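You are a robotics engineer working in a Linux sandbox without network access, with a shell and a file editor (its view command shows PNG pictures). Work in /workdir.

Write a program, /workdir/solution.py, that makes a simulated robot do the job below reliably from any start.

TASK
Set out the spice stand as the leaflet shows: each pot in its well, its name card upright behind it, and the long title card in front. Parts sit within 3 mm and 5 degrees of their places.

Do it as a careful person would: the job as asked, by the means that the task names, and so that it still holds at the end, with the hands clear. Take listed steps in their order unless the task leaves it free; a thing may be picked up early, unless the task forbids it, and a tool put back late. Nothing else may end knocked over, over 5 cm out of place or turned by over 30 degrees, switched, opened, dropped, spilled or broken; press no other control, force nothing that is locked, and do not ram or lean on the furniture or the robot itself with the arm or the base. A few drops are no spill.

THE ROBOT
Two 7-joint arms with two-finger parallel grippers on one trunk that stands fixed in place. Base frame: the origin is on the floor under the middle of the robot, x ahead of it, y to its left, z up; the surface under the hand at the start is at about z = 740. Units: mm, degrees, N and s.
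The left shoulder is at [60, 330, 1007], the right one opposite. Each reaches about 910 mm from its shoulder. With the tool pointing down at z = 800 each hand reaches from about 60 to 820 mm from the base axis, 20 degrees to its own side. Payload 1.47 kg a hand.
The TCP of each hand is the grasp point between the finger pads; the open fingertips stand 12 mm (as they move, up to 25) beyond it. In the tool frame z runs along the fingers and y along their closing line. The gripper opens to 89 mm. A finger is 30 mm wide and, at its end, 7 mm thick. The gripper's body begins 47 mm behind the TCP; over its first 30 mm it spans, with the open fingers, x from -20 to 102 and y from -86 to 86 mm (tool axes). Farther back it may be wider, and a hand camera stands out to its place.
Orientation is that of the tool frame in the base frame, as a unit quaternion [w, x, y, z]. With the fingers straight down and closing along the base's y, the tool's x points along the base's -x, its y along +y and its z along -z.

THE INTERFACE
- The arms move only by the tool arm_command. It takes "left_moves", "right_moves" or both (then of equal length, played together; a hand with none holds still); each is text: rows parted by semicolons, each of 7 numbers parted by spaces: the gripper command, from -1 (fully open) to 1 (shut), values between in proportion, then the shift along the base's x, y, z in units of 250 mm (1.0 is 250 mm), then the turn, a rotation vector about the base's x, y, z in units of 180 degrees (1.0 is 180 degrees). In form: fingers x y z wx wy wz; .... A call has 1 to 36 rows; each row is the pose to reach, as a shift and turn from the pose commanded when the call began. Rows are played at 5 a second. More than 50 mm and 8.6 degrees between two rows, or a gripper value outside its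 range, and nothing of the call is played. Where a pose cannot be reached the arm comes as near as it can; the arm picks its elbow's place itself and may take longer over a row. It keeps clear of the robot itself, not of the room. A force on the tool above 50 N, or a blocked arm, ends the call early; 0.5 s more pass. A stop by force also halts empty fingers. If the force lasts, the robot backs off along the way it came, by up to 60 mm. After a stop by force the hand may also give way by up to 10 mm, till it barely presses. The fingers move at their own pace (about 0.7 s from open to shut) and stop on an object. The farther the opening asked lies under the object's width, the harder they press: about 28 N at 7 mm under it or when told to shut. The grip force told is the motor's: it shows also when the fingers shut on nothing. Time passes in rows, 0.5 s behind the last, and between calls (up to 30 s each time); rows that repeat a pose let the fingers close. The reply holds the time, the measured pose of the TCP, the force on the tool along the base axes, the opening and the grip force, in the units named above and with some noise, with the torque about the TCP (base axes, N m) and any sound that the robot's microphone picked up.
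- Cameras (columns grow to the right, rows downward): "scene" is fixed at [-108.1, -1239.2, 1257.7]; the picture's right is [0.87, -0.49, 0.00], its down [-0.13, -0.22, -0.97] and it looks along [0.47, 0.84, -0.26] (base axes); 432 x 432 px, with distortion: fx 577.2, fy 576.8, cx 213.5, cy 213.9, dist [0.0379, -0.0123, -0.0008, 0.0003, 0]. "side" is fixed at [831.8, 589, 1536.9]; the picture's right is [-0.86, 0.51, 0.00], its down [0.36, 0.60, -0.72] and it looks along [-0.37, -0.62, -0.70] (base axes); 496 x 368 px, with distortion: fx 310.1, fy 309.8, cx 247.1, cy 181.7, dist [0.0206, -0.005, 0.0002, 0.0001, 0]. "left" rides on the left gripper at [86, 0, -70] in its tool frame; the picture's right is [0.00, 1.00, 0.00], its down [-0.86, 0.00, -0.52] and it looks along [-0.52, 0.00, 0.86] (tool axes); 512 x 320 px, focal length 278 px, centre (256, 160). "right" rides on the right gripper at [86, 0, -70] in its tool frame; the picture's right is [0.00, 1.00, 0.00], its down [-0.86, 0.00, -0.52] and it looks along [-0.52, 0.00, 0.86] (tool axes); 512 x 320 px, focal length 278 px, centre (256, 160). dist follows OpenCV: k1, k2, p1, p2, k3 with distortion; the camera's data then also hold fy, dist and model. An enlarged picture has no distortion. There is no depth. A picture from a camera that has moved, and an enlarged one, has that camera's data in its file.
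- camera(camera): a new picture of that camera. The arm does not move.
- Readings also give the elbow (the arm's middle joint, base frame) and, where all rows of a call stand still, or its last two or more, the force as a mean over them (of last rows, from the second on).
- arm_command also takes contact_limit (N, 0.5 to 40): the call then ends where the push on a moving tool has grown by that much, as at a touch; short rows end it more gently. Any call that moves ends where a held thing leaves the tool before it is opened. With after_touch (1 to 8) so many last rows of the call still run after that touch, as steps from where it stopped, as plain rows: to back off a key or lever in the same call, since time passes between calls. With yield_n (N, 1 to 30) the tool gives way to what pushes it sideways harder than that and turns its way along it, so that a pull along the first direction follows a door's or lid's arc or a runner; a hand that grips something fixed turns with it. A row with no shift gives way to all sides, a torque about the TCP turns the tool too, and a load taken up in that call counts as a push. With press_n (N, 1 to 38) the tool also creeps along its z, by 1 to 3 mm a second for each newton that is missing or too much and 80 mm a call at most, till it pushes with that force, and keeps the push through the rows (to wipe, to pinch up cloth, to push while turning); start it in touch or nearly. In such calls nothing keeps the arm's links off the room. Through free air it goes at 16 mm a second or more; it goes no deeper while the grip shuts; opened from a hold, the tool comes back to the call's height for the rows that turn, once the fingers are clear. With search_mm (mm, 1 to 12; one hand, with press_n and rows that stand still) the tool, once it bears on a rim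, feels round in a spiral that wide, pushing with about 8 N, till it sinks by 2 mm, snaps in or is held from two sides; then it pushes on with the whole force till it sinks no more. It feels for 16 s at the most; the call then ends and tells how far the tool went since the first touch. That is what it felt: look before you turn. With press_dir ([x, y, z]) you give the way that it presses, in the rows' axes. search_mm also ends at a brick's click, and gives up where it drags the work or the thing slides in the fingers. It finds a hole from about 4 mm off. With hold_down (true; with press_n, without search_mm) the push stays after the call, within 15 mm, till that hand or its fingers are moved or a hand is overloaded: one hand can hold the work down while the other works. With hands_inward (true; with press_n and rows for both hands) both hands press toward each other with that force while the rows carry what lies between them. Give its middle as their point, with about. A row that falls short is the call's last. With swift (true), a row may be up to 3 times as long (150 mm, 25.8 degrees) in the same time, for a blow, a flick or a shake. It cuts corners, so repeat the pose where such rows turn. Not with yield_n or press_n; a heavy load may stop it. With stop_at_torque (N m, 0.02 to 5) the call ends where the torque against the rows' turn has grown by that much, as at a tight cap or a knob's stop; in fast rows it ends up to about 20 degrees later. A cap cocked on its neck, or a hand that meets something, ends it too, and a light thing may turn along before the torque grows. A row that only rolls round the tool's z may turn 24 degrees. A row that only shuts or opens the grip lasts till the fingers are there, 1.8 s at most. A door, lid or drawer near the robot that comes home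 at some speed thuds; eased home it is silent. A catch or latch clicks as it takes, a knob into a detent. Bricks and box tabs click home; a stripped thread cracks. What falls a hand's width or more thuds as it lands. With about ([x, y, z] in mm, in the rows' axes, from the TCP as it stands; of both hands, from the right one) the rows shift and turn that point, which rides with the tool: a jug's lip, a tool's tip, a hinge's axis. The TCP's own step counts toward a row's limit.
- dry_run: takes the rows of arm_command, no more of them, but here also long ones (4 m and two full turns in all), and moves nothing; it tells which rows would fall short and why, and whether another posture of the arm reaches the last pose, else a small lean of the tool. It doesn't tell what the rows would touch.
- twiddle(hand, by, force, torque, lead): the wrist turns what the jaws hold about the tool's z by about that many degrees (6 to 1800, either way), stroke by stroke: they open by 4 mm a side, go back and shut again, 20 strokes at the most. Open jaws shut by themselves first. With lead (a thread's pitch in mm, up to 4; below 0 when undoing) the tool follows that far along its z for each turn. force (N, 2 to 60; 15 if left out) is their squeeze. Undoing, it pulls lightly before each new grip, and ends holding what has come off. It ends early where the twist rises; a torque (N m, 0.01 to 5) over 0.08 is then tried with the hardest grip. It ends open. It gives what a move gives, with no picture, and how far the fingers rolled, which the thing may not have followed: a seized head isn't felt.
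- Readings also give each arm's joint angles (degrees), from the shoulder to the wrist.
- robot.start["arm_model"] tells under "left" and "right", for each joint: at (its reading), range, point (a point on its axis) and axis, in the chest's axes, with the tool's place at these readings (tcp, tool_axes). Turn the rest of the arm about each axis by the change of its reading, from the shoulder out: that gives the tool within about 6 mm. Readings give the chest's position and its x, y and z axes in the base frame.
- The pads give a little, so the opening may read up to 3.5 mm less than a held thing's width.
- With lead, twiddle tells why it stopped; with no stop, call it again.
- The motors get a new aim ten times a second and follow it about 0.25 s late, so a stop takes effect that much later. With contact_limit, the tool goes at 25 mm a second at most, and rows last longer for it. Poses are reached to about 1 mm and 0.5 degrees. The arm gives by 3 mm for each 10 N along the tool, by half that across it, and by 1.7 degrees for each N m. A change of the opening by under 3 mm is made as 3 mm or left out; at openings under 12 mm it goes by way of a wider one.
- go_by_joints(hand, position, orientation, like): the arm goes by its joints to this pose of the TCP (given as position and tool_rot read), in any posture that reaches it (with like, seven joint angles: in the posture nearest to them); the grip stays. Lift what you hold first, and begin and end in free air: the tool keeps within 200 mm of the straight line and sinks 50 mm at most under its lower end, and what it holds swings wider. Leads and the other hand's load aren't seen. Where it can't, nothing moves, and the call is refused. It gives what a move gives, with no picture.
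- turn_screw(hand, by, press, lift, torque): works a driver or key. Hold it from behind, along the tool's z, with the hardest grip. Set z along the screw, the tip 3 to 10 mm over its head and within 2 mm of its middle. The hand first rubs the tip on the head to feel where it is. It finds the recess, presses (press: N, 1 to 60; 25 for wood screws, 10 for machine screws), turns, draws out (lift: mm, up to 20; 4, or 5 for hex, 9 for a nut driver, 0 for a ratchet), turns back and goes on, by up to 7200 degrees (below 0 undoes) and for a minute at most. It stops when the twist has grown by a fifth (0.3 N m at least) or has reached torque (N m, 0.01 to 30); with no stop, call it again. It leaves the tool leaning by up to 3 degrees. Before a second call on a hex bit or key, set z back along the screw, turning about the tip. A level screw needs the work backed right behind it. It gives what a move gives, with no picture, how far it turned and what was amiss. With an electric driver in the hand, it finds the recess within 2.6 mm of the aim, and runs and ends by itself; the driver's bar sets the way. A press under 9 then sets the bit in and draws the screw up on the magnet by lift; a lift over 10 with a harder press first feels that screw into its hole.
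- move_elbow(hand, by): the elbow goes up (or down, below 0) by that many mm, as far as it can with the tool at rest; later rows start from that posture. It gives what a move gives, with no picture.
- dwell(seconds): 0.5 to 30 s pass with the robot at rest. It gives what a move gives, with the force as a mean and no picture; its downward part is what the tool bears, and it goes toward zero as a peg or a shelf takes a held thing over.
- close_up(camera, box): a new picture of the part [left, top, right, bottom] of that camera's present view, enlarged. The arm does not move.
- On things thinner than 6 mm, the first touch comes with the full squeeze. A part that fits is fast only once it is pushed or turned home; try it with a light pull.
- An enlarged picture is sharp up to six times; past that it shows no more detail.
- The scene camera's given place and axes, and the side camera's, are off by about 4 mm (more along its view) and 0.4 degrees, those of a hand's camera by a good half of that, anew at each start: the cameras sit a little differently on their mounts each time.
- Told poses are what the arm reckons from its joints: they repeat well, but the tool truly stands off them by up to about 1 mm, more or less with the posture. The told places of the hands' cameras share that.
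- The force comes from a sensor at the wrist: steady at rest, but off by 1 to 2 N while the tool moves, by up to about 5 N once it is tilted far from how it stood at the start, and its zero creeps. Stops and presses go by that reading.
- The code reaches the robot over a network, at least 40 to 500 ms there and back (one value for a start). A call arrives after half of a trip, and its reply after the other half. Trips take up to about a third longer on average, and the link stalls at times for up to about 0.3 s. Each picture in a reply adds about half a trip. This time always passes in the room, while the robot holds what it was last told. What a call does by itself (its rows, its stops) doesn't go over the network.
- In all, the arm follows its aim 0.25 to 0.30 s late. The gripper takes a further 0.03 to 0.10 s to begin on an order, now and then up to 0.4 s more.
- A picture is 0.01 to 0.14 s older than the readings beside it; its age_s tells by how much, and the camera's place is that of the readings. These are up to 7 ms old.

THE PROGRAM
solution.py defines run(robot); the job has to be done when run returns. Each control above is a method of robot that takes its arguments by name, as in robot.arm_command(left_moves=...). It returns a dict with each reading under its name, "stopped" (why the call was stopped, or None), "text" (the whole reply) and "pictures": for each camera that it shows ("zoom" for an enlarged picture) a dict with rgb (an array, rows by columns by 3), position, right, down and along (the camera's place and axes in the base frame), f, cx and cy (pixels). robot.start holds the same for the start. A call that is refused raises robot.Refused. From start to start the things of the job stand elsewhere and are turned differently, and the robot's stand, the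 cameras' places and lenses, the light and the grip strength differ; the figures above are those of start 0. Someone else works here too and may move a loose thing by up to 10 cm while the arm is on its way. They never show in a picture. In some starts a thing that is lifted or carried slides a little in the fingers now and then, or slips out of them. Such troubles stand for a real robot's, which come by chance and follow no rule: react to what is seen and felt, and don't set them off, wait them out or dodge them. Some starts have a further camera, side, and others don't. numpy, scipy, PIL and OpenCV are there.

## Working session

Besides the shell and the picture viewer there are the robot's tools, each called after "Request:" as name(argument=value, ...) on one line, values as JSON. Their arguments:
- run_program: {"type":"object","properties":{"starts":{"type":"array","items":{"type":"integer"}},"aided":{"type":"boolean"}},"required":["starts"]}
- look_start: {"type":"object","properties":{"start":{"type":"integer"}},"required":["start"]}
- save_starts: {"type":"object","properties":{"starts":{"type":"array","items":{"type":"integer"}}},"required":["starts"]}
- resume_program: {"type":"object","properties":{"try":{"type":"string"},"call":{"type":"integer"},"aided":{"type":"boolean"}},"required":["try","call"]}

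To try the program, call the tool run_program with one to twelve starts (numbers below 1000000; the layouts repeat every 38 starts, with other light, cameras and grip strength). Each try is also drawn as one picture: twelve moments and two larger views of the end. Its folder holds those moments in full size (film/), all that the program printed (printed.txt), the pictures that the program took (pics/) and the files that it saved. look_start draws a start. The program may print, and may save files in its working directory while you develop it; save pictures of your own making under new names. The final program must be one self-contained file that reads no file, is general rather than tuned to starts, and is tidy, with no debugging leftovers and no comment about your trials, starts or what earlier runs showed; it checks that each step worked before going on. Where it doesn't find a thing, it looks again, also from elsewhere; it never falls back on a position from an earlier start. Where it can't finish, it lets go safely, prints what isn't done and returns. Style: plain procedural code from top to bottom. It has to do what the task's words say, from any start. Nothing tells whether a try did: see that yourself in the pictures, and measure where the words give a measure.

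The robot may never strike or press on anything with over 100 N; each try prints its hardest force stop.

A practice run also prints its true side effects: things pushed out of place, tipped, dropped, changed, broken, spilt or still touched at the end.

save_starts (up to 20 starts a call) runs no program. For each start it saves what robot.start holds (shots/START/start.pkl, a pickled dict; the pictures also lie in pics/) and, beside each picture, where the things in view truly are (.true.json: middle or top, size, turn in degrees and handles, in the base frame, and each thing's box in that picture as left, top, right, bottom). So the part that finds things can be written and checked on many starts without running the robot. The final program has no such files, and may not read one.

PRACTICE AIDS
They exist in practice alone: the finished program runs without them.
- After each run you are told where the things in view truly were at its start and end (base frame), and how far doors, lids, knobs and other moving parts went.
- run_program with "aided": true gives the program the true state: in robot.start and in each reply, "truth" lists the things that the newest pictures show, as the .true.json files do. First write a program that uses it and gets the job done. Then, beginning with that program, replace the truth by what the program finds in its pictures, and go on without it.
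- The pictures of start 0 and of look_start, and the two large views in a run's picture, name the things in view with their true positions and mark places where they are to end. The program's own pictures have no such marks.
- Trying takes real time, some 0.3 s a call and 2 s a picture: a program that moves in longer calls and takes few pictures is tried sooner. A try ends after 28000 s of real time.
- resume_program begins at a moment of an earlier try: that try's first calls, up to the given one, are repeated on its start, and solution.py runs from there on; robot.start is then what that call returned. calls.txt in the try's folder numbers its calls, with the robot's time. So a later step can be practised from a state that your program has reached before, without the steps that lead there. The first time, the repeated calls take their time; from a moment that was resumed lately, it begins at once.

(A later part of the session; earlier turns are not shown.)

```bash
cd /workdir; cat src/c_motion.py src/d_find.py
```

```text
# ------------------------------------------------------------------- motion

HAND_SKIN = {opening: skin(hand_boxes(opening)) for opening in (14, 60, 70)}
SAG = 20  # room kept under a carried part, which may slide down in the fingers


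def other(hand):
    return "left" if hand == "right" else "right"


def hand_for(name):
    return "left" if name in POTS else "right"


def nearer_hand(point):
    return "left" if point[1] > -60 else "right"


def tool(hand):
    """The measured pose of a hand's TCP."""
    w, x, y, z = ROBOT["readings"][hand + "_tool_rot"]
    pose = at(*ROBOT["readings"][hand + "_position"])
    pose[:3, :3] = Rotation.from_quat([x, y, z, w]).as_matrix()
    return pose


def width(hand):
    return ROBOT["readings"][hand + "_width"]


def solid(hand):
    return [(tool(hand) @ pose, half) for pose, half in hand_boxes(width(hand))]


def load(hand):
    return [name for name, carrier in CARRIER.items() if carrier == hand]


def holds(hand, name):
    """Whether the part keeps the fingers apart."""
    return width(hand) > (35 if name in POTS else CARD_THICKNESS / 2)


def lose(name):
    CARRIER.pop(name, None)
    LOST[name] = POSE.pop(name, LOST.get(name))


def carry_along(carrier, old, new):
    for name in load(carrier):
        POSE[name] = new @ inv(old) @ POSE[name]


def from_shoulder(hand, pose):
    """From the shoulder to the wrist, in the base frame and in the tool's."""
    span = pose[:3, 3] - 247 * pose[:3, 2] - SHOULDER[hand]
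    return span, span @ pose[:3, :3]


def slack(hand, pose):
    """How far the arm is from full stretch."""
    x, y, z = from_shoulder(hand, pose)[1]
    return 648.8 - np.hypot(z, np.hypot(x, y) - 76)


def roll(hand, pose):
    """The last joint's angle; it cannot pass 0 = 360, where the camera faces the shoulder."""
    return heading(from_shoulder(hand, pose)[1] * (-1, -1, 1)) % 360


def bend(hand, pose):
    """About how far the tool is bent off the forearm, with the elbow up."""
    x, y, z = span = from_shoulder(hand, pose)[0]
    droop = np.degrees(np.arccos(np.clip((norm(span) ** 2 + 34400) / (702 * norm(span)), -1, 1)))
    forearm = at(rz=heading((x, y))) @ at(ry=droop - heading((np.hypot(x, y), z)))
    return np.degrees(np.arccos(np.clip(forearm[:3, 0] @ pose[:3, 2], -1, 1)))


def strain(hand, pose):
    """A cost for poses that are hard on the arm, or that bring its camera near what stands behind the work."""
    spare, turn = slack(hand, pose), 180 - abs(roll(hand, pose) - 180)
    cost = max(0, 32 - spare) ** 2 / 12 + 20 * max(0, 4 - spare) + max(0, 35 - turn) ** 2 / 10
    cost += max(0, 50 - bend(hand, pose)) ** 2 / 10
    return cost + 30 * max(0, pose[0, 0] - 0.3) * (pose[0, 3] > 520)


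def eased(hand, pose):
    """The pose, leaned outward as far as is needed to reach it with ease."""
    x, y, _ = pose[:3, 3] - SHOULDER[hand]
    for lean in range(30):
        leaned = at(*pose[:3, 3], *np.array([y, -x, 0]) * lean / np.hypot(x, y)) @ at(*-pose[:3, 3]) @ pose
        if slack(hand, leaned) >= 14:
            break
    return leaned


def path(hand, start, goal, step):
    """Poses along the straight way to the goal, turning the way that the last joint allows."""
    axis = np.cross(start[:3, 2], goal[:3, 2])
    tilt = axis / (norm(axis) + 1e-12) * np.degrees(np.arctan2(norm(axis), start[:3, 2] @ goal[:3, 2]))
    twist = heading((inv(at(0, 0, 0, *tilt) @ start) @ goal)[:, 0])
    first = roll(hand, start)
    measured = 180 + ROBOT["readings"][hand + "_joint angles"][6] * (1 if hand == "left" else -1)
    if abs(measured - first) > 330:
        first += 360 * np.sign(measured - first)
    wanted = first - roll(hand, goal) + heading(from_shoulder(hand, start)[0]) - heading(from_shoulder(hand, goal)[0])
    twist += 360 * round((wanted - twist) / 360)
    shift = goal[:3, 3] - start[:3, 3]
    count = int(np.ceil(max(1, norm(shift) / step, (abs(twist) + norm(tilt)) / min(8, step / 3))))
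    return [at(*(start[:3, 3] + k * shift), *k * tilt) @ at(*-start[:3, 3]) @ start @ at(rz=k * twist)
            for k in np.arange(1, count + 1) / count]


def move(hand, *goals, opening=None, step=35, still=1, limit=None, press=None):
    """Go straight from goal to goal. With a force limit, returns whether the hand touched.

    With press, the hand bears on what is under it with that force, and follows its height.
    """
    OPENING[hand] = OPENING[hand] if opening is None else opening
    poses, fingers = [], np.clip(1 - 2 * OPENING[hand] / FULLY_OPEN, -1, 1)
    for start, goal in zip((AIM[hand],) + goals, goals):
        poses += poses[-1:] + path(hand, start, goal, step)
    poses += (poses[-1:] or [AIM[hand]]) * still
    while poses:
        now, poses, before = poses[:30], poses[30:], tool(hand)
        rows = [np.r_[fingers, (pose - AIM[hand])[:3, 3] / 250, parts(pose @ inv(AIM[hand]))[3:] / 180]
                for pose in now]
        arguments = {hand + "_moves": ";".join(" ".join("%.6f" % value for value in row) for row in rows)}
        if limit:
            arguments["contact_limit"] = limit
        if press:
            arguments["press_n"] = press
        ROBOT["readings"] = ROBOT["robot"].arm_command(**arguments)
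        carry_along(hand, before, tool(hand))
        if press:
            now, poses = ([raised(pose, (tool(hand) - now[-1])[2, 3]) for pose in rest] for rest in (now, poses))
        stopped, miss = ROBOT["readings"]["stopped"], parts(inv(now[-1]) @ tool(hand))
        for name in load(hand):
            if not holds(hand, name):
                AIM[hand] = tool(hand)
                lose(name)
                raise Trouble("the %s slipped out of the fingers" % name)
        AIM[hand] = now[-1]
        if stopped or (not limit and (norm(miss[:3]) > 1.8 or norm(miss[3:]) > 1.2)):
            AIM[hand] = tool(hand)
        elif still > 1 and not poses and not limit:  # keeps the tally of aims from drifting off
            AIM[hand] = now[-1] @ at(*0.2 * miss)
        if stopped and limit:
            return True
        if stopped or norm(miss[:3]) > (18 if limit else 8) or norm(miss[3:]) > 4:
            AIM[hand] = tool(hand)
            raise Trouble("the %s arm was stopped: %s" % (hand, stopped or "it fell short"))
    return False


def set_fingers(hand, opening):
    move(hand, opening=opening, still=3)


def raised(pose, by):
    return at(z=by) @ pose


def backed(pose, by):
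    """A hand's pose drawn back as steeply upward as it can be with each finger kept in its own plane."""
    way = np.array([0, 0, 1]) - pose[2, 1] * pose[:3, 1] if abs(pose[2, 1]) < 0.9 else -pose[:3, 2]
    return at(*by * way / norm(way)) @ pose


def travel(hand, goal, opening=None):
    """Go to the goal, over everything that stands between, and no higher than that."""
    if abs(ROBOT["readings"][hand + "_joint angles"][0]) > 100:
        park(hand)
    start, widest = AIM[hand], max(width(hand), opening or 0)
    carried = [(inv(tool(hand)) @ raised(POSE[name], -sag) @ pose, half)
               for name in load(hand) for pose, half in BOXES[name] for sag in (0, SAG)]
    points = skin(hand_boxes(widest) + carried)
    obstacles = things(*load(hand)) + [TABLE_TOP]
    if norm(parts(inv(start) @ goal)) < 1.5 and opening in (None, OPENING[hand]):
        return
    for height in np.arange(min(start[2, 3], goal[2, 3]), 1200, 4):
        first, last = (eased(hand, raised(pose, max(0, height - pose[2, 3]))) for pose in (start, goal))
        if all(clearance(placed(pose, points), obstacles) > 9 for pose in [first] + path(hand, first, last, 15)):
            break
    if first[2, 3] > start[2, 3] + 1:
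        move(hand, first, step=20, still=0)
    arrives = last[2, 3] < goal[2, 3] + 1
    move(hand, last, opening=opening, step=25 if load(hand) else 40, still=3 if arrives else 0)
    if not np.allclose(last, goal, atol=0.01):
        move(hand, goal, step=15, still=3)


def swing(hand, goal, joints):
    """Go to the goal by the joints, into the posture nearest to these angles; returns whether the arm could."""
    x, y, z, w = Rotation.from_matrix(goal[:3, :3]).as_quat().tolist()
    before = tool(hand)
    try:
        ROBOT["readings"] = ROBOT["robot"].go_by_joints(hand=hand, position=goal[:3, 3].tolist(),
                                                        orientation=[w, x, y, z], like=joints)
    except ROBOT["robot"].Refused:
        return False
    carry_along(hand, before, tool(hand))
    AIM[hand] = goal if norm((tool(hand) - goal)[:3, 3]) < 5 else tool(hand)
    return True


def park(hand):
    """Put a hand out of the way, with its arm's joints unwound; a card is kept over the bare table."""
    side = 1 if hand == "left" else -1
    goal = at(390 if hand == "right" and load(hand) else 560, 480 * side, 1020, rz=75 * side) @ DOWN
    natural = [-17, 12, 0, 88, 0, 80, float(roll(hand, goal) - 180) * side]
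    if norm((AIM[hand] - goal)[:3, 3]) < 5:
        return
    if AIM[hand][2, 3] < 950:
        move(hand, eased(hand, raised(AIM[hand], 955 - AIM[hand][2, 3])), step=20, still=0)
    if not swing(hand, goal, natural):
        move(hand, goal)
        swing(hand, goal, natural)


def viewpoint(hand, target, bearing, slant, distance):
    """A hand's pose, in easy reach, whose camera has the target in view above the fingertips."""
    pose = at(*target, rz=bearing) @ at(ry=-slant) @ at(z=distance, ry=21) @ DOWN @ at(-86, 0, 70)
    x, y, _ = target - SHOULDER[hand]
    for lean in range(0, 50, 2):
        leaned = at(*target, *np.array([y, -x, 0]) * lean / np.hypot(x, y)) @ at(*-target) @ pose
        if slack(hand, leaned) > 30:
            break
    return leaned


def take_view(hand, point=None, span=None):
    """A new picture of a hand's camera; with a point, enlarged to span mm around it."""
    blockers = solid("left") + solid("right")
    if point is None:
        return make_view(ROBOT["robot"].camera(camera=hand)["pictures"][hand], hand, blockers)
    local = placed(inv(tool(hand) @ at(86, 0, -70) @ at(ry=-31.2) @ at(rz=90)), point)
    size = np.array([8, 5]) * int(np.clip(span * 278 / local[2] / 8, 12, 64))
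    corner = (local[:2] / local[2] * 278 + (256, 160) - size / 2).clip(0, (512, 320) - size).astype(int)
    reply = ROBOT["robot"].close_up(camera=hand, box=[*corner.tolist(), *(corner + size).tolist()])
    return make_view(reply["pictures"]["zoom"], hand, blockers)


# ----------------------------------------------------------- finding things

def note(name, pose):
    """Record where a thing is, with all that rides on it."""
    carry_along(name, POSE.get(name, pose), pose)
    POSE[name] = pose


def overviews(hand, around, shifts=((0, 0), (0, 130), (0, -130), (-130, 0), (60, 0))):
    """Views of the table, first at a spot and then about it, each with the place that it shows."""
    for dx, dy in shifts:
        park(other(hand))
        spot = at(around[0] + dx, around[1] + dy, TABLE)
        bearings = np.arange(0, 70, 5) * (1 if hand == "left" else -1)
        poses = [viewpoint(hand, spot[:3, 3], bearing, 33, 400) for bearing in bearings]
        travel(hand, next((pose for pose in poses if strain(hand, pose) < 3), poses[-1]),
               None if load(hand) else FULLY_OPEN)
        yield take_view(hand), spot


def follow(view, name, reach=10, least=SURE):
    """Find the stand or a board again near where it was; returns whether it is there."""
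    guesses = [POSE[name]] + sweep(view, POSE[name], EDGES[name], reach, (-2, 0, 2))
    pose, quality = best_fit(view, name, guesses, FLAT)
    if quality > least:
        note(name, pose)
    return quality > least


def find_stand(hand, around):
    for view, spot in overviews(hand, around):
        pose, quality = best_fit(view, "stand", sweep(view, spot, EDGES["stand"], 220, range(0, 360, 2), 3, 2), FLAT)
        if quality > 0.75 or (quality > SURE and load("stand")):
            if "stand" not in POSE or norm((pose - POSE["stand"])[:2, 3]) > 15:
                ROBOT["home"] = pose
            note("stand", pose)
            return view
    raise Trouble("the stand was not found")


def calibrate(hand, around):
    """Find the stand, and from three sides of it how the hand's camera sits on its mount."""
    side = 1 if hand == "left" else -1
    for _ in range(3):
        views = [find_stand(hand, around)]
        stand = POSE["stand"]
        for bearing in (80 * side, -95 * side):
            travel(hand, viewpoint(hand, placed(stand, (0, 0, 35)), bearing, 21, 240))
            views.append(take_view(hand))
        seen = [best_fit(view, "stand", sweep(view, stand, EDGES["stand"], 16, (-1, 0, 1), 2), (9, 9, 5, 1, 1, 3))
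                for view in views]

        def misfit(values):
            truly = inv(stand @ at(values[6], values[7], rz=values[8]))
            each = [parts(truly @ view["pose"] @ at(*values[:6]) @ inv(camera_pose(view)) @ pose)
                    for view, (pose, _) in zip(views, seen)]
            return np.r_[(each / np.repeat((0.4, 0.1), 3)).ravel(), values[:6] / np.repeat((2.5, 0.22), 3)]

        result = least_squares(misfit, np.zeros(9))
        if min(quality for _, quality in seen) > SURE and np.abs(result.fun).max() < 6:
            MOUNT[hand] = at(*result.x[:6])
            note("stand", stand @ at(result.x[6], result.x[7], rz=result.x[8]))
            return
    raise Trouble("the views of the stand do not agree")


def floor_under(pose):
    """The height at which a pot would stand at this place."""
    if "pot board" not in POSE:
        return TABLE + BOARD
    boards = [(POSE[name] @ BOXES[name][0][0], BOXES[name][0][1]) for name in ("pot board", "rack") if name in POSE]
    return TABLE + BOARD * (clearance(np.r_[pose[:2, 3], TABLE + 1], boards) < 8)


def spot_pots(view, spot, names, reach):
    """Look for these pots standing on a board or on the table; returns the poses found."""
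    rim, found, poses = EDGES[POTS[0]][EDGES[POTS[0]][:, 2] > 30], [], []
    known = {name: POSE.pop(name) for name in names if name in POSE}
    for height in (TABLE + BOARD, TABLE):
        for guess in sweep(view, at(spot[0, 3], spot[1, 3], height), rim, reach, [0], 14):
            if floor_under(guess) == height and clearance(placed(guess, (0, 0, 16)), things()) > 15:
                found.append(fit(view, names[0], guess, UPRIGHT))
    for pose, quality in sorted(found, key=lambda result: -result[1]):
        if quality > SURE and all(norm(pose[:2, 3] - kept[:2, 3]) > 40 for kept in poses):
            poses.append(pose)
    costs = np.array([[colour_doubt(view, name, pose) for pose in poses] for name in names])
    POSE.update(known)
    return {names[i]: poses[j] for i, j in zip(*linear_sum_assignment(costs)) if costs[i, j] < ALIKE}


def find_pots(around):
    """Find the pots' board and all pots that are not yet in the stand; returns those not found."""
    missing = [name for name in POTS if name not in CARRIER]
    for view, spot in overviews("left", around):
        if "pot board" not in POSE or not follow(view, "pot board", least=0.4):
            last = POSE.pop("pot board", None)
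            found = spot_pots(view, spot, missing, 260)
            POSE.update(found)
            middle = at(*np.mean([pose[:2, 3] for pose in found.values()], axis=0), TABLE) if found else spot
            guesses = sweep(view, middle, EDGES["pot board"], 110, np.arange(0, 180, 1.5), 3, 2)
            pose, quality = best_fit(view, "pot board", guesses, FLAT)
            if quality > 0.4 or last is not None:
                POSE["pot board"] = pose if quality > 0.4 else last
        found = spot_pots(view, spot, missing, 260)
        POSE.update(found)
        missing = [name for name in missing if name not in found]
        if not missing:
            break
    return missing


def rack_views(around, turns=range(-90, 90, 2)):
    """Overviews in which the rack has been found, by its rails and the top edges of the cards in it."""
    tops = [placed_edges(inv(POSE["rack"]) @ POSE[name], EDGES[name][EDGES[name][:, 2] > CARD_SIZE[name][1] - 0.1])
            for name in load("rack")]
    for view, spot in overviews("right", around):
        spot = spot @ at(rz=heading(POSE["rack"][:, 0]))
        note("rack", sweep(view, spot, np.vstack([EDGES["rack"]] + tops), 220, turns, 1, 2)[0])
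        if follow(view, "rack"):
            yield view
    raise Trouble("the rack and its cards were not made out")


def find_cards(around):
    """Find the rack, and which card stands in which of its slots."""
    POSE.update(RACK_SEAT, rack=at())
    CARRIER.update(dict.fromkeys(CARDS, "rack"))
    for view in rack_views(around, range(0, 360, 2)):
        slots = [POSE.pop(name) for name in CARDS[:6]]
        costs = np.array([[colour_doubt(view, name, slot) for slot in slots] for name in CARDS[:6]])
        pairs = list(zip(*linear_sum_assignment(costs)))
        POSE.update({CARDS[i]: slots[j] for i, j in pairs})
        if all(costs[pair] < ALIKE for pair in pairs):
            return


def free_slots(name):
    """Where a fallen card may have come to stand: its own slot, and the empty ones of the rack."""
    slots = [POSE["rack"] @ slot for card, slot in RACK_SEAT.items() if CARD_SIZE[card] == CARD_SIZE[name]]
    slots = [slot for slot in slots if all(norm((slot - POSE[card])[:3, 3]) > 20 for card in load("rack"))]
    return [("stand", POSE["stand"] @ SEAT[name])] + [("rack", slot) for slot in slots]


def fit_fallen(view, name, last):
    """A fallen part near its last pose, and how far that can be trusted."""
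    if name in CARDS:
        standing = [fit_in_slot(view, name, slot) for _, slot in free_slots(name)]
        options = [(pose, 1.1 * credit(view, name, pose, quality)) for pose, quality in standing]
        return max(options + [fit_strewn(view, name, last, 100)], key=lambda option: option[1])
    pose, quality = fit_tumbled(view, name, next(blobs(view, name, centre_of(name, last), 36, 1)))
    has_room = centre_of(name, pose)[2] > TABLE + 14 and clearance(centre_of(name, pose), things()) > 0
    return pose, quality * (has_room and colour_doubt(view, name, pose) < ALIKE)


def within_reach(name, pose):
    x, _, z = centre_of(name, pose)
    return x < 900 and -20 < z - TABLE < 130


def bears_out(view, name, pose):
    """Whether a view shows a fallen part at this very pose."""
    if name in POTS:
        fitted, quality = pot_way_up(view, name, pose)
    else:
        fitted, quality = fit(view, name, pose, (0.3,) * 6, 4)
        quality = credit(view, name, fitted, quality)
    return quality > 0.55 and norm((fitted - pose)[:3, 3]) < 5 and fitted[:3, 2] @ pose[:3, 2] > 0.98


def close_look(hand, name, pose, views):
    """A hand's pose that sees a fallen part aslant and unhidden, and from elsewhere than these views."""
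    centre, options = centre_of(name, pose), []
    used = [view["pose"][:3, 3] - centre for view in views]
    for bearing, slant in itertools.product(range(-150, 151, 15), (20, 36, 50)):
        goal = viewpoint(hand, centre, bearing, slant, 240)
        eye = placed(goal, (86, 0, -70))
        ray = (eye - centre) / norm(eye - centre)
        cost = strain(hand, goal) + norm((goal - AIM[hand])[:3, 3]) / 40 + slant / 6
        cost += 50 * abs(abs(ray @ pose[:3, 2 if name in POTS else 1]) - 0.7)
        cost += 20 * sum(ray @ way > 0.93 * norm(way) for way in used)
        cost += 40 * hidden(centre + 25 * ray, eye, things(), 12)[0]
        cost += 10 * max(0, TABLE + 125 - placed(goal, HAND_SKIN[70])[:, 2].min())
        options.append((cost, goal))
    return min(options, key=lambda option: option[0])[1]


def examine(name, pose):
    """Look closely at what may be a fallen part, till two views agree; returns its pose, or None."""
    hand, views, seen = nearer_hand(pose[:3, 3]), [], []
    span = 190 if name in POTS else 130 + 2 * max(CARD_SIZE[name])
    park(other(hand))
    while len(views) < (6 if seen else 3):
        travel(hand, close_look(hand, name, pose, views), FULLY_OPEN)
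        views.append(take_view(hand, centre_of(name, pose), span))
        fitted, quality = fit_fallen(views[-1], name, pose)
        if quality > 0.5 and within_reach(name, fitted):
            seen = sorted(seen + [(quality, fitted, views[-1])], key=lambda result: -result[0])
            pose = seen[0][1]
        for quality, fitted, own in seen:
            if quality > SURE and any(bears_out(view, name, fitted) for view in views if view is not own):
                return fitted
    return None


def glimpses(name, around, shifts):
    """Poses at which the overviews show something like this part."""
    for view, spot in overviews(hand_for(name), around, shifts):
        if name in POTS:
            found = [fit_tumbled(view, name, centre) for centre in blobs(view, name, placed(spot, (0, 0, 48)), 300, 3)]
        else:
            found = [fit_strewn(view, name, spot, 250)]
        for pose, quality in sorted(found, key=lambda result: -result[1]):
            if within_reach(name, pose) and quality > (0.5 if colour_doubt(view, name, pose) < ALIKE else 0.7):
                yield pose


def find_fallen(name):
    """Find a part wherever it has come to rest, and in whatever attitude."""
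    x, y, z = LOST[name][:3, 3]
    below = [LOST[name]] if z < TABLE + 50 else [raised(LOST[name], TABLE + BOARD - z)] * (name in CARDS)
    for suspect in itertools.chain(below, glimpses(name, (x, y), [(0, 0), (0, 120), (0, -120)]),
                                   [POSE["stand"] @ at(side, 130) for side in (-74, 0, 74)],
                                   glimpses(name, (0, y), itertools.product((420, 700), (0, 260, -260)))):
        pose = examine(name, suspect)
        if pose is not None:
            return pose
    raise Trouble("the %s was not found" % name)
```

```bash
cd /workdir; sed -n 1,420p src/e_work.py
```

```text
# ----------------------------------------------------------------- planning

HOVER = DEPTH + SAG + 3  # how far above its seat a part is measured
LEEWAY = 38  # how far from its place the stand may be left
OPEN_SIDE = -700  # where the table's front edge is clear of the robot's own stand
AWKWARD = 250  # the cost from which a grip will not do


def in_seat(name, pose):
    """Whether a part at this pose is down in its place."""
    return norm((pose - POSE["stand"] @ SEAT[name])[:3, 3]) < 3 and abs(pose[2, 0]) < np.sin(np.radians(3))


def seated(name):
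    return CARRIER.get(name) == "stand" and in_seat(name, POSE[name])


def approach_opening(name):
    return 60 if name in POTS else 14


def holding_places(name):
    """Where along its length a card can be held."""
    return (0, -37, 37) if name == "title card" else (0,)


def grips(name):
    """The hand's possible poses in a part's frame, each with a cost."""
    if name in POTS:
        return [(at(z=POT_HEIGHT - 8, ry=-tilt) @ DOWN @ at(z=-12), abs(tilt - 5) / 4) for tilt in (0, 5, 10, 15)]
    length, height = CARD_SIZE[name]
    choices = []
    for x, flip, tilt in itertools.product(holding_places(name), (0, 180), range(-40, 41, 5)):
        overlap = 0.5 - 15 * np.sin(np.radians(abs(tilt))) if length > 100 else 13
        grip = at(x, 0, height - overlap, rz=flip) @ at(ry=tilt) @ DOWN @ at(z=-12)
        choices.append((grip, (tilt / 12) ** 2 * (5 if length > 100 else 1) + abs(x) / 10))
    return choices


def pose_cost(name, pose, lift, obstacles=None):
    """A cost for the hand's pose at a part: for strain on the arm and, with obstacles, for lack of room."""
    hand = hand_for(name)
    total = strain(hand, pose) + strain(hand, raised(pose, lift))
    total += abs(roll(hand, pose) - (70 if hand == "left" else 270)) / 40
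    if obstacles and total < 300:
        gap = clearance(placed(pose, HAND_SKIN[approach_opening(name)]), obstacles)
        total += max(0, 6 - gap) ** 2 / 2 + 30 * max(0, 0.5 - gap)
    return total


def plan_seat(name, stand, grip, obstacles=None):
    """The cheapest way to seat a part held by this grip: the cost, and its seat in the stand's frame."""
    seats = [SEAT[name] @ at(rz=turn) for turn in (range(0, 360, 10) if name in POTS else [0])]
    options = [(pose_cost(name, stand @ seat @ grip, HOVER, obstacles), seat) for seat in seats]
    return min(options, key=lambda option: option[0])


def plan_take(name, stand, obstacles=None):
    """The cheapest way to take a part so that it can be seated.

    Returns the cost, how the part turns from upright as it is gripped, and the hand's pose in its frame then.
    """
    if name in POTS:
        turns = [(at(rz=turn), 0) for turn in range(0, 360, 10)]
    else:
        turns = [(at(rx=lean), 6 * lean ** 2) for lean in (0, -1, 1, -2, 2)]
    upright, options = stood_up(POSE[name]), []
    for grip, price in grips(name):
        price += plan_seat(name, stand, grip, obstacles)[0]
        options += [(price + extra + pose_cost(name, upright @ turn @ grip, DEPTH, obstacles), turn, grip)
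                    for turn, extra in turns]
    return min(options, key=lambda option: option[0])


def near_face():
    """The stand's side that faces the robot: a pose on it, with x pointing at the stand's weight."""
    faces = [POSE["stand"] @ at(y=15, rz=turn) @ at(x=-depth)
             for turn, depth in ((0, 111), (90, 111), (180, 111), (270, 81))]
    return max(faces, key=lambda face: face[0, 0])


def plan_pull():
    """How far to draw the stand toward the robot so that all its places are in easy reach."""
    stand, inward = POSE["stand"], -near_face()[:3, 0]
    points, obstacles = placed(stand, skin(BOXES["stand"])), things("stand")
    waiting, options = [name for name in STEPS if name not in LOST and not seated(name)], []
    for distance in (0, 20, LEEWAY + 2, 60, 75, 90, 105, 120):
        shifts = [distance * at(rz=turn)[:3, :3] @ inward for turn in (0, -6, 6, -12, 12)]
        rooms = [min(clearance(points + k * shift, obstacles) for k in (0.25, 0.5, 0.75, 1)) for shift in shifts]
        shift, gap = max(zip(shifts, rooms), key=lambda option: min(option[1], 6))
        cost = sum(plan_take(name, at(*shift) @ stand)[0] for name in waiting)
        options.append((cost + (distance > 0) * (15 + distance / 3 + 10 * max(0, 3 - gap))
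                        + 30 * (distance > LEEWAY + 2), shift))
    return min(options, key=lambda option: option[0])[1]


def watch_pose(name):
    """Where the left hand sees a card's slot nearly face on, clear of the right arm."""
    seat = POSE["stand"] @ SEAT[name]
    target = placed(seat, (0, 0, HOVER))
    arm = np.linspace(SHOULDER["right"][:2], target[:2], 40)
    options = []
    for side, turn in itertools.product((90, -90), range(-45, 46, 5)):
        bearing = heading(seat[:, 0]) + side + turn
        if not -115 < (bearing + 180) % 360 - 180 < 0:
            continue
        pose = viewpoint("left", target, bearing, 56, 310)
        room = norm(arm - placed(pose, (0, 0, -247))[:2], axis=1).min()
        options.append((strain("left", pose) + abs(turn) / 2 + max(0, 200 - room) / 2, pose))
    return min(options, key=lambda option: option[0])[1]


def cheapest(hand, name, opening, choices):
    """Of these priced poses of a hand at a pot, the cost and the pose of the one with most ease and room."""
    obstacles, options = things(name) + [TABLE_TOP], []
    for price, pose in choices:
        cost = price + strain(hand, pose) + strain(hand, raised(pose, 40)) + 20 * (1 + pose[2, 2])
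        cost += max(0, slack(hand, pose) - 230) / 4
        gap = -20
        if pose[2, 2] < -0.49 and cost < 500:
            gap = min(clearance(placed(backed(pose, by), HAND_SKIN[opening]), obstacles) for by in (0, 35))
        options.append((cost + max(0, 5 - gap) ** 2 + 40 * max(0, 1 - gap), pose))
    return min(options, key=lambda option: option[0])


def free_spot(hand, name):
    """A clear place on the table near a pot, in easy reach of this hand and the left one."""
    obstacles, options = things(name), []
    for x, y in itertools.product(range(340, 700, 30), range(-90, 421, 30)):
        spot = at(x, POSE["stand"][1, 3] + y, TABLE)
        reach = max(abs(norm((spot[:3, 3] - SHOULDER[arm])[:2]) - 550) for arm in (hand, "left"))
        room = min(70, clearance(spot[:3, 3], obstacles))
        options.append((reach / 3 + norm((spot - POSE[name])[:2, 3]) / 30 - room, spot))
    return min(options, key=lambda option: option[0])[1]


def plan_put_down(hand, name, spot, grip, opening):
    """The cost and the hand's pose to put a pot down as near upright as can be; grip is taken from its middle."""
    choices = []
    for angle, price in ((0, 0), (15, 4), (30, 10), (90, 70), (120, 85)):
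        for lean, turn in itertools.product({angle, -angle}, range(0, 360, 30)):
            height = np.abs(at(ry=lean)[2, :3]) @ (POT_RADIUS, 0, POT_HEIGHT / 2)
            choices.append((price, spot @ at(rz=turn) @ at(z=height, ry=lean) @ grip))
    return cheapest(hand, name, opening, choices)


def plan_righting(hand, name, pose, opening):
    """The cost and the hand's poses to take a pot at this pose, and to put it down on the free table."""
    by_wall = [at(ry=angle) @ DOWN @ at(z=-15) for angle in range(0, 360, 15)]
    by_ends = [at(ry=90) @ DOWN @ at(z=-15, rz=flip) for flip in (90, -90)]
    spot, options = free_spot(hand, name), []
    for grip in by_wall + by_ends:
        choices = [(0, pose @ MIDDLE[name] @ at(rz=spin) @ grip) for spin in range(0, 360, 15)]
        cost, taking = cheapest(hand, name, opening, choices)
        extra, putting = plan_put_down(hand, name, spot, grip, opening)
        options.append((cost + extra, taking, putting))
    return min(options, key=lambda option: option[0])


def straddle(x, y, z, bearing, opening):
    """The hand's pose with its fingertips on either side of a point, along this bearing."""
    return at(x, y, z, rz=bearing - 90) @ DOWN @ at(z=-fingertip(opening))


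def stroke_cost(start, end):
    return strain("right", start) + strain("right", end) + abs(roll("right", start) - roll("right", end)) / 10


def straddles(name):
    """The openings and poses with which the fingers stand loosely on either side of a lying card."""
    card, obstacles = placed(POSE[name], skin(BOXES[name])), things(name)
    level_side = min(POSE[name][:3, 0], POSE[name][:3, 2], key=lambda side: abs(side[2]))
    lowest = card[:, 2].min() + 1 if card[:, 2].min() > TABLE + 6 else TABLE
    for bearing, aside in itertools.product(heading(level_side) + np.arange(0, 360, 90), holding_places(name)):
        x, y, z = centre_of(name, POSE[name] @ at(aside))
        opening = np.ptp(card @ at(rz=bearing)[:3, 0]) + 6
        points = skin(hand_boxes(opening))
        for height in np.arange(lowest, max(z, lowest + 1), 3):
            pose = straddle(x, y, height, bearing, opening)
            if opening < 80 and clearance(placed(raised(pose, 2), points), obstacles) > 0:
                yield opening, pose
                break


def on_table(pose, opening):
    return pose[2, 3] - fingertip(opening) < TABLE + 1


def plan_slide(name, target):
    """A stroke that turns a lying card and slides it off what it lies on, or over the table toward the target.

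    Returns the opening, and the hand's poses at the start, after the turn and at the end.
    """
    neighbours = block((420, 1200), (-1200, POSE["rack"][1, 3] - 185), (0, TABLE + 9))  # other people's things
    obstacles, options = things(name) + [neighbours], []
    for opening, start in straddles(name):
        card = placed(inv(start) @ POSE[name], skin(BOXES[name]))
        points = np.vstack([skin(hand_boxes(opening), 15), card]) - (0, 0, 3)
        least = min(0, clearance(placed(start, points), obstacles) - 1)
        aimed = (heading(placed(inv(start), target)) + 180) % 180 - 90
        for turn, sense in itertools.product((aimed, 0, -5, 5, -10, 10, -18, 18, -30, 30, -45, 45), (1, -1)):
            turned = start @ at(rz=turn)
            gap = min(clearance(placed(start @ at(rz=k * turn), points), obstacles) for k in (0.25, 0.5, 0.75, 1))
            for length in range(8, 320, 8):
                end = turned @ at(y=sense * length)
                gap = min(gap, clearance(placed(end, points), obstacles))
                if gap < least or end[0, 3] < target[0] - 10:
                    break
                is_off = clearance(placed(end, card) * (1, 1, 0) + (0, 0, TABLE + 2), things(name)) > 2
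                ahead = [(x, end[1, 3], TABLE + 1) for x in np.arange(end[0, 3], target[0] - 30, -15)]
                cost = norm(end[:2, 3] - target[:2]) + 3 * (28 - gaps(ahead, obstacles)).clip(0).sum()
                cost += stroke_cost(start, end) + 400 * (not is_off) + norm(card.mean(0)[:2])
                options.append((cost, opening, start, turned, end))
                if is_off and not on_table(start, opening):
                    break
    if not options:
        raise Trouble("there is no room to slide the %s" % name)
    return min(options, key=lambda option: option[0])[1:]


def overhang(name):
    """How far a card is to jut out over the table's edge: enough to grip, too little to tip."""
    return 0.37 * CARD_SIZE[name][1]


def plan_last_slide(name):
    """The stroke that turns a card's top toward the robot and slides it out over the table's edge."""
    (x, y, _), height = centre_of(name, POSE[name]), CARD_SIZE[name][1]
    opening, options = height + 6, []
    for flip in (0, 180):
        start = straddle(x, y, TABLE, heading(POSE[name][:, 2]) + flip, opening)
        turned = straddle(x, y, TABLE, 180 + flip, opening)
        end = at(ROBOT["edge"] - overhang(name) + height - opening / 2 - x) @ turned
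        options.append((stroke_cost(start, end), opening, start, turned, end))
    return min(options, key=lambda option: option[0])[1:]


def seating_cost(name, grip):
    return plan_seat(name, POSE["stand"], grip, things(name))[0]


def plan_face_grip(name):
    """The card's pose and the hand's to take a fallen card by its faces from any side; None without room.

    Both faces carry the same print, so the card may count as turned round.
    """
    table = [block((ROBOT.get("edge", 0), 1200), (-1200, 900), (0, TABLE)),
             block((0, 1200), (OPEN_SIDE + 200, 900), (0, TABLE))]
    obstacles, options = things(name) + table, []
    for x, bearing, flip, bite in itertools.product(holding_places(name), range(0, 360, 10), (0, 180), (11, 16, 22)):
        aim = MIDDLE[name] @ at(x, ry=bearing) @ DOWN @ at(rz=flip)
        edge = placed(inv(aim), EDGES[name][:, :3])
        grip = aim @ at(z=edge[np.abs(edge[:, 0]) < 3, 2].min() + bite - fingertip(0))
        pose = POSE[name] @ grip
        if pose[2, 2] > 0.1 or strain("right", pose) > AWKWARD:
            continue
        way_in = [pose] + [raised(backed(pose, 38), by) for by in (0, 30, 60)]
        gap = min(clearance(placed(step, HAND_SKIN[14]), obstacles) for step in way_in)
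        cost = strain("right", pose) + max(0, 5 - gap) ** 2 + 22 - bite + 10 * pose[2, 2] + abs(x) / 10
        for face, price in ((at(), 0), (at(rz=180), 15)) if gap > 1.5 else ():
            seating = min(AWKWARD, seating_cost(name, face @ grip))
            options.append((cost + price + seating, POSE[name] @ face, pose))
    return min(options, key=lambda option: option[0])[1:] if options else None


def plan_lay_down(name):
    """The hand's pose that leans the card it holds on the open table."""
    card, options = placed(inv(tool("right")) @ POSE[name], skin(BOXES[name])), []
    for bearing, side in itertools.product(range(0, 360, 20), (45, -45)):
        pose = at(rz=bearing) @ at(rx=side) @ DOWN
        points = placed(pose, card)
        pose = at(*(360, OPEN_SIDE + 60) - points.mean(0)[:2], TABLE - points[:, 2].min()) @ pose
        options.append((strain("right", pose) + abs(roll("right", pose) - 180) / 10 - 20 * pose[0, 2], pose))
    return min(options, key=lambda option: option[0])[1]


# ----------------------------------------------------------------- the work

def lower(hand, goal, step=3, limit=4):
    """Go down by feel; returns how far above the goal the hand came to rest."""
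    move(hand, goal, step=step, still=2, limit=limit)
    return tool(hand)[2, 3] - goal[2, 3]


def rise(hand, by):
    move(hand, eased(hand, raised(AIM[hand], by)), step=15, still=3)


def stand_view(hand):
    """A new view of the stand, in which it has been measured again."""
    view = take_view(hand)
    if not follow(view, "stand"):
        raise Trouble("the stand is not where it was")
    return view


def draw_stand_near():
    """Take the stand by the wall between two empty wells and draw it within easy reach."""
    filled = [SEAT[name][:2, 3] for name in load("stand") if name in POTS]
    walls = [(x, y, z) for _, y, z in WELLS[::3] for x in (-37, 37)
             if all(norm(well - (x, y)) > 40 for well in filled)]
    hands = [hand for hand in SHOULDER if not load(hand)]
    shift, options = plan_pull(), []
    if not walls or not shift.any():
        return
    for hand, (x, y, z), flip, tilt in itertools.product(hands, walls, (90, 270), (0, 6, 12)):
        grip = at(x, y, z - 9 + tilt / 4, rz=flip) @ at(ry=-tilt) @ DOWN @ at(z=-fingertip(42))
        pose = POSE["stand"] @ grip
        gap = clearance(placed(pose, skin(hand_boxes(42)[-3:])), things())
        cost = strain(hand, pose) + strain(hand, at(*shift) @ pose)
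        options.append((cost + tilt / 2 + z / 5 + max(0, 10 - gap) ** 2, hand, grip))
    _, hand, grip = min(options, key=lambda option: option[0])
    park(other(hand))
    travel(hand, eased(hand, raised(POSE["stand"] @ grip, 60)), 44)
    stand_view(hand)
    goal = at(*shift) @ POSE["stand"]
    if lower(hand, POSE["stand"] @ grip) < 3:
        set_fingers(hand, 20)
        if width(hand) > 24:
            before = tool(hand)
            move(hand, goal @ grip, step=5, still=3, limit=25)
            note("stand", at(*(tool(hand) - before)[:2, 3]) @ POSE["stand"])
        set_fingers(hand, 44)
    rise(hand, 60)
    stand_view(hand)
    if norm((POSE["stand"] - goal)[:2, 3]) > 15:
        raise Trouble("the stand did not come along")


def push_stand_back():
    """Ease the stand back toward where it was drawn from, with two fingertips on its near face."""
    way, face = (ROBOT["home"] - POSE["stand"])[:3, 3], near_face()
    if norm(way) < LEEWAY + 6 or way @ face[:3, 0] < norm(way) / 2:
        return
    shift = at(*way * (1 - (LEEWAY - 8) / norm(way)))
    pose = face @ at(z=12, ry=-16) @ DOWN @ at(15, 0, -fingertip(75))
    hand = min(SHOULDER, key=lambda hand: strain(hand, pose) + strain(hand, shift @ pose))
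    grip, away = inv(POSE["stand"]) @ pose, at(*-18 * face[:3, 0])
    park(other(hand))
    travel(hand, raised(away @ pose, 110), 75)
    stand_view(hand)
    before = POSE["stand"]
    move(hand, raised(away @ before @ grip, 50), step=20, still=0)
    if lower(hand, away @ before @ grip, 5) < 3:
        move(hand, at(*-8 * face[:3, 0]) @ before @ grip, step=3, still=0, limit=25)
        move(hand, shift @ before @ grip, step=1, still=3, limit=25)
        note("stand", at(*(tool(hand) - before @ grip)[:2, 3]) @ before)
    move(hand, away @ AIM[hand], step=3, still=0)
    rise(hand, 110)
    stand_view(hand)
    if norm((ROBOT["home"] - POSE["stand"])[:3, 3]) > LEEWAY + 6:
        raise Trouble("the stand did not slide back")


def look_again(name):
    """Find a part anew, with all that stands about it."""
    if name in CARDS:
        next(rack_views(POSE["rack"][:2, 3]))
    elif name in find_pots(POSE[name][:2, 3]):
        lose(name)
        raise Trouble("the %s was not found" % name)


def still_there(view, name):
    """Look at a part from above before taking it; returns whether all is where it was."""
    before = dict(POSE)
    if name in CARDS:
        seen = follow(view, CARRIER[name])
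    else:
        found = spot_pots(view, POSE[name], [pot for pot in POTS if pot not in CARRIER], 120)
        POSE.update(found)
        seen = name in found
    if not seen:
        look_again(name)
    elif name in CARDS:
        slot = stood_up(POSE[name])
        pose, quality = fit_in_slot(view, name, slot)
        POSE[name] = pose if quality > SURE and leans(pose) else slot
    return seen and all(norm((POSE[thing] - pose)[:3, 3]) < 6 for thing, pose in before.items())


def grasp(hand, name, pose, aside=(0, 0, 0)):
    """Go down to a part, grip it and lift it a little; returns whether the hand has it.

    The hand comes down aside of the pose where a card leans, and stands it up before gripping.
    """
    opening, entry = OPENING[hand], at(*aside) @ pose
    move(hand, eased(hand, backed(entry, 38)), step=15, still=0)
    lower(hand, entry, 5, 6)
    if norm((tool(hand) - entry)[:3, 3]) > 3.5:
        return False
    if norm(aside) > 1:
        move(hand, pose, step=2, still=3, limit=6)
    set_fingers(hand, 30 if name in POTS else 0)
    if not holds(hand, name) or width(hand) > opening - 9:
        set_fingers(hand, opening)
        return False
    POSE[name] = tool(hand) @ inv(pose) @ POSE[name]
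    CARRIER[name] = hand
    move(hand, raised(AIM[hand], DEPTH + 2), step=6)
    return True


def let_go(name):
    hand = CARRIER.pop(name)
    set_fingers(hand, width(hand) + (14 if name in POTS else 10.5))


def back_off(hand):
    move(hand, eased(hand, backed(AIM[hand], 45)), step=10, still=0)
    rise(hand, 50)


def put_down(hand, name, pose=None):
    """Lower a held part by feel onto the free table, and let it go."""
    if name in CARDS:
        pose = plan_lay_down(name)
    elif pose is None:
```

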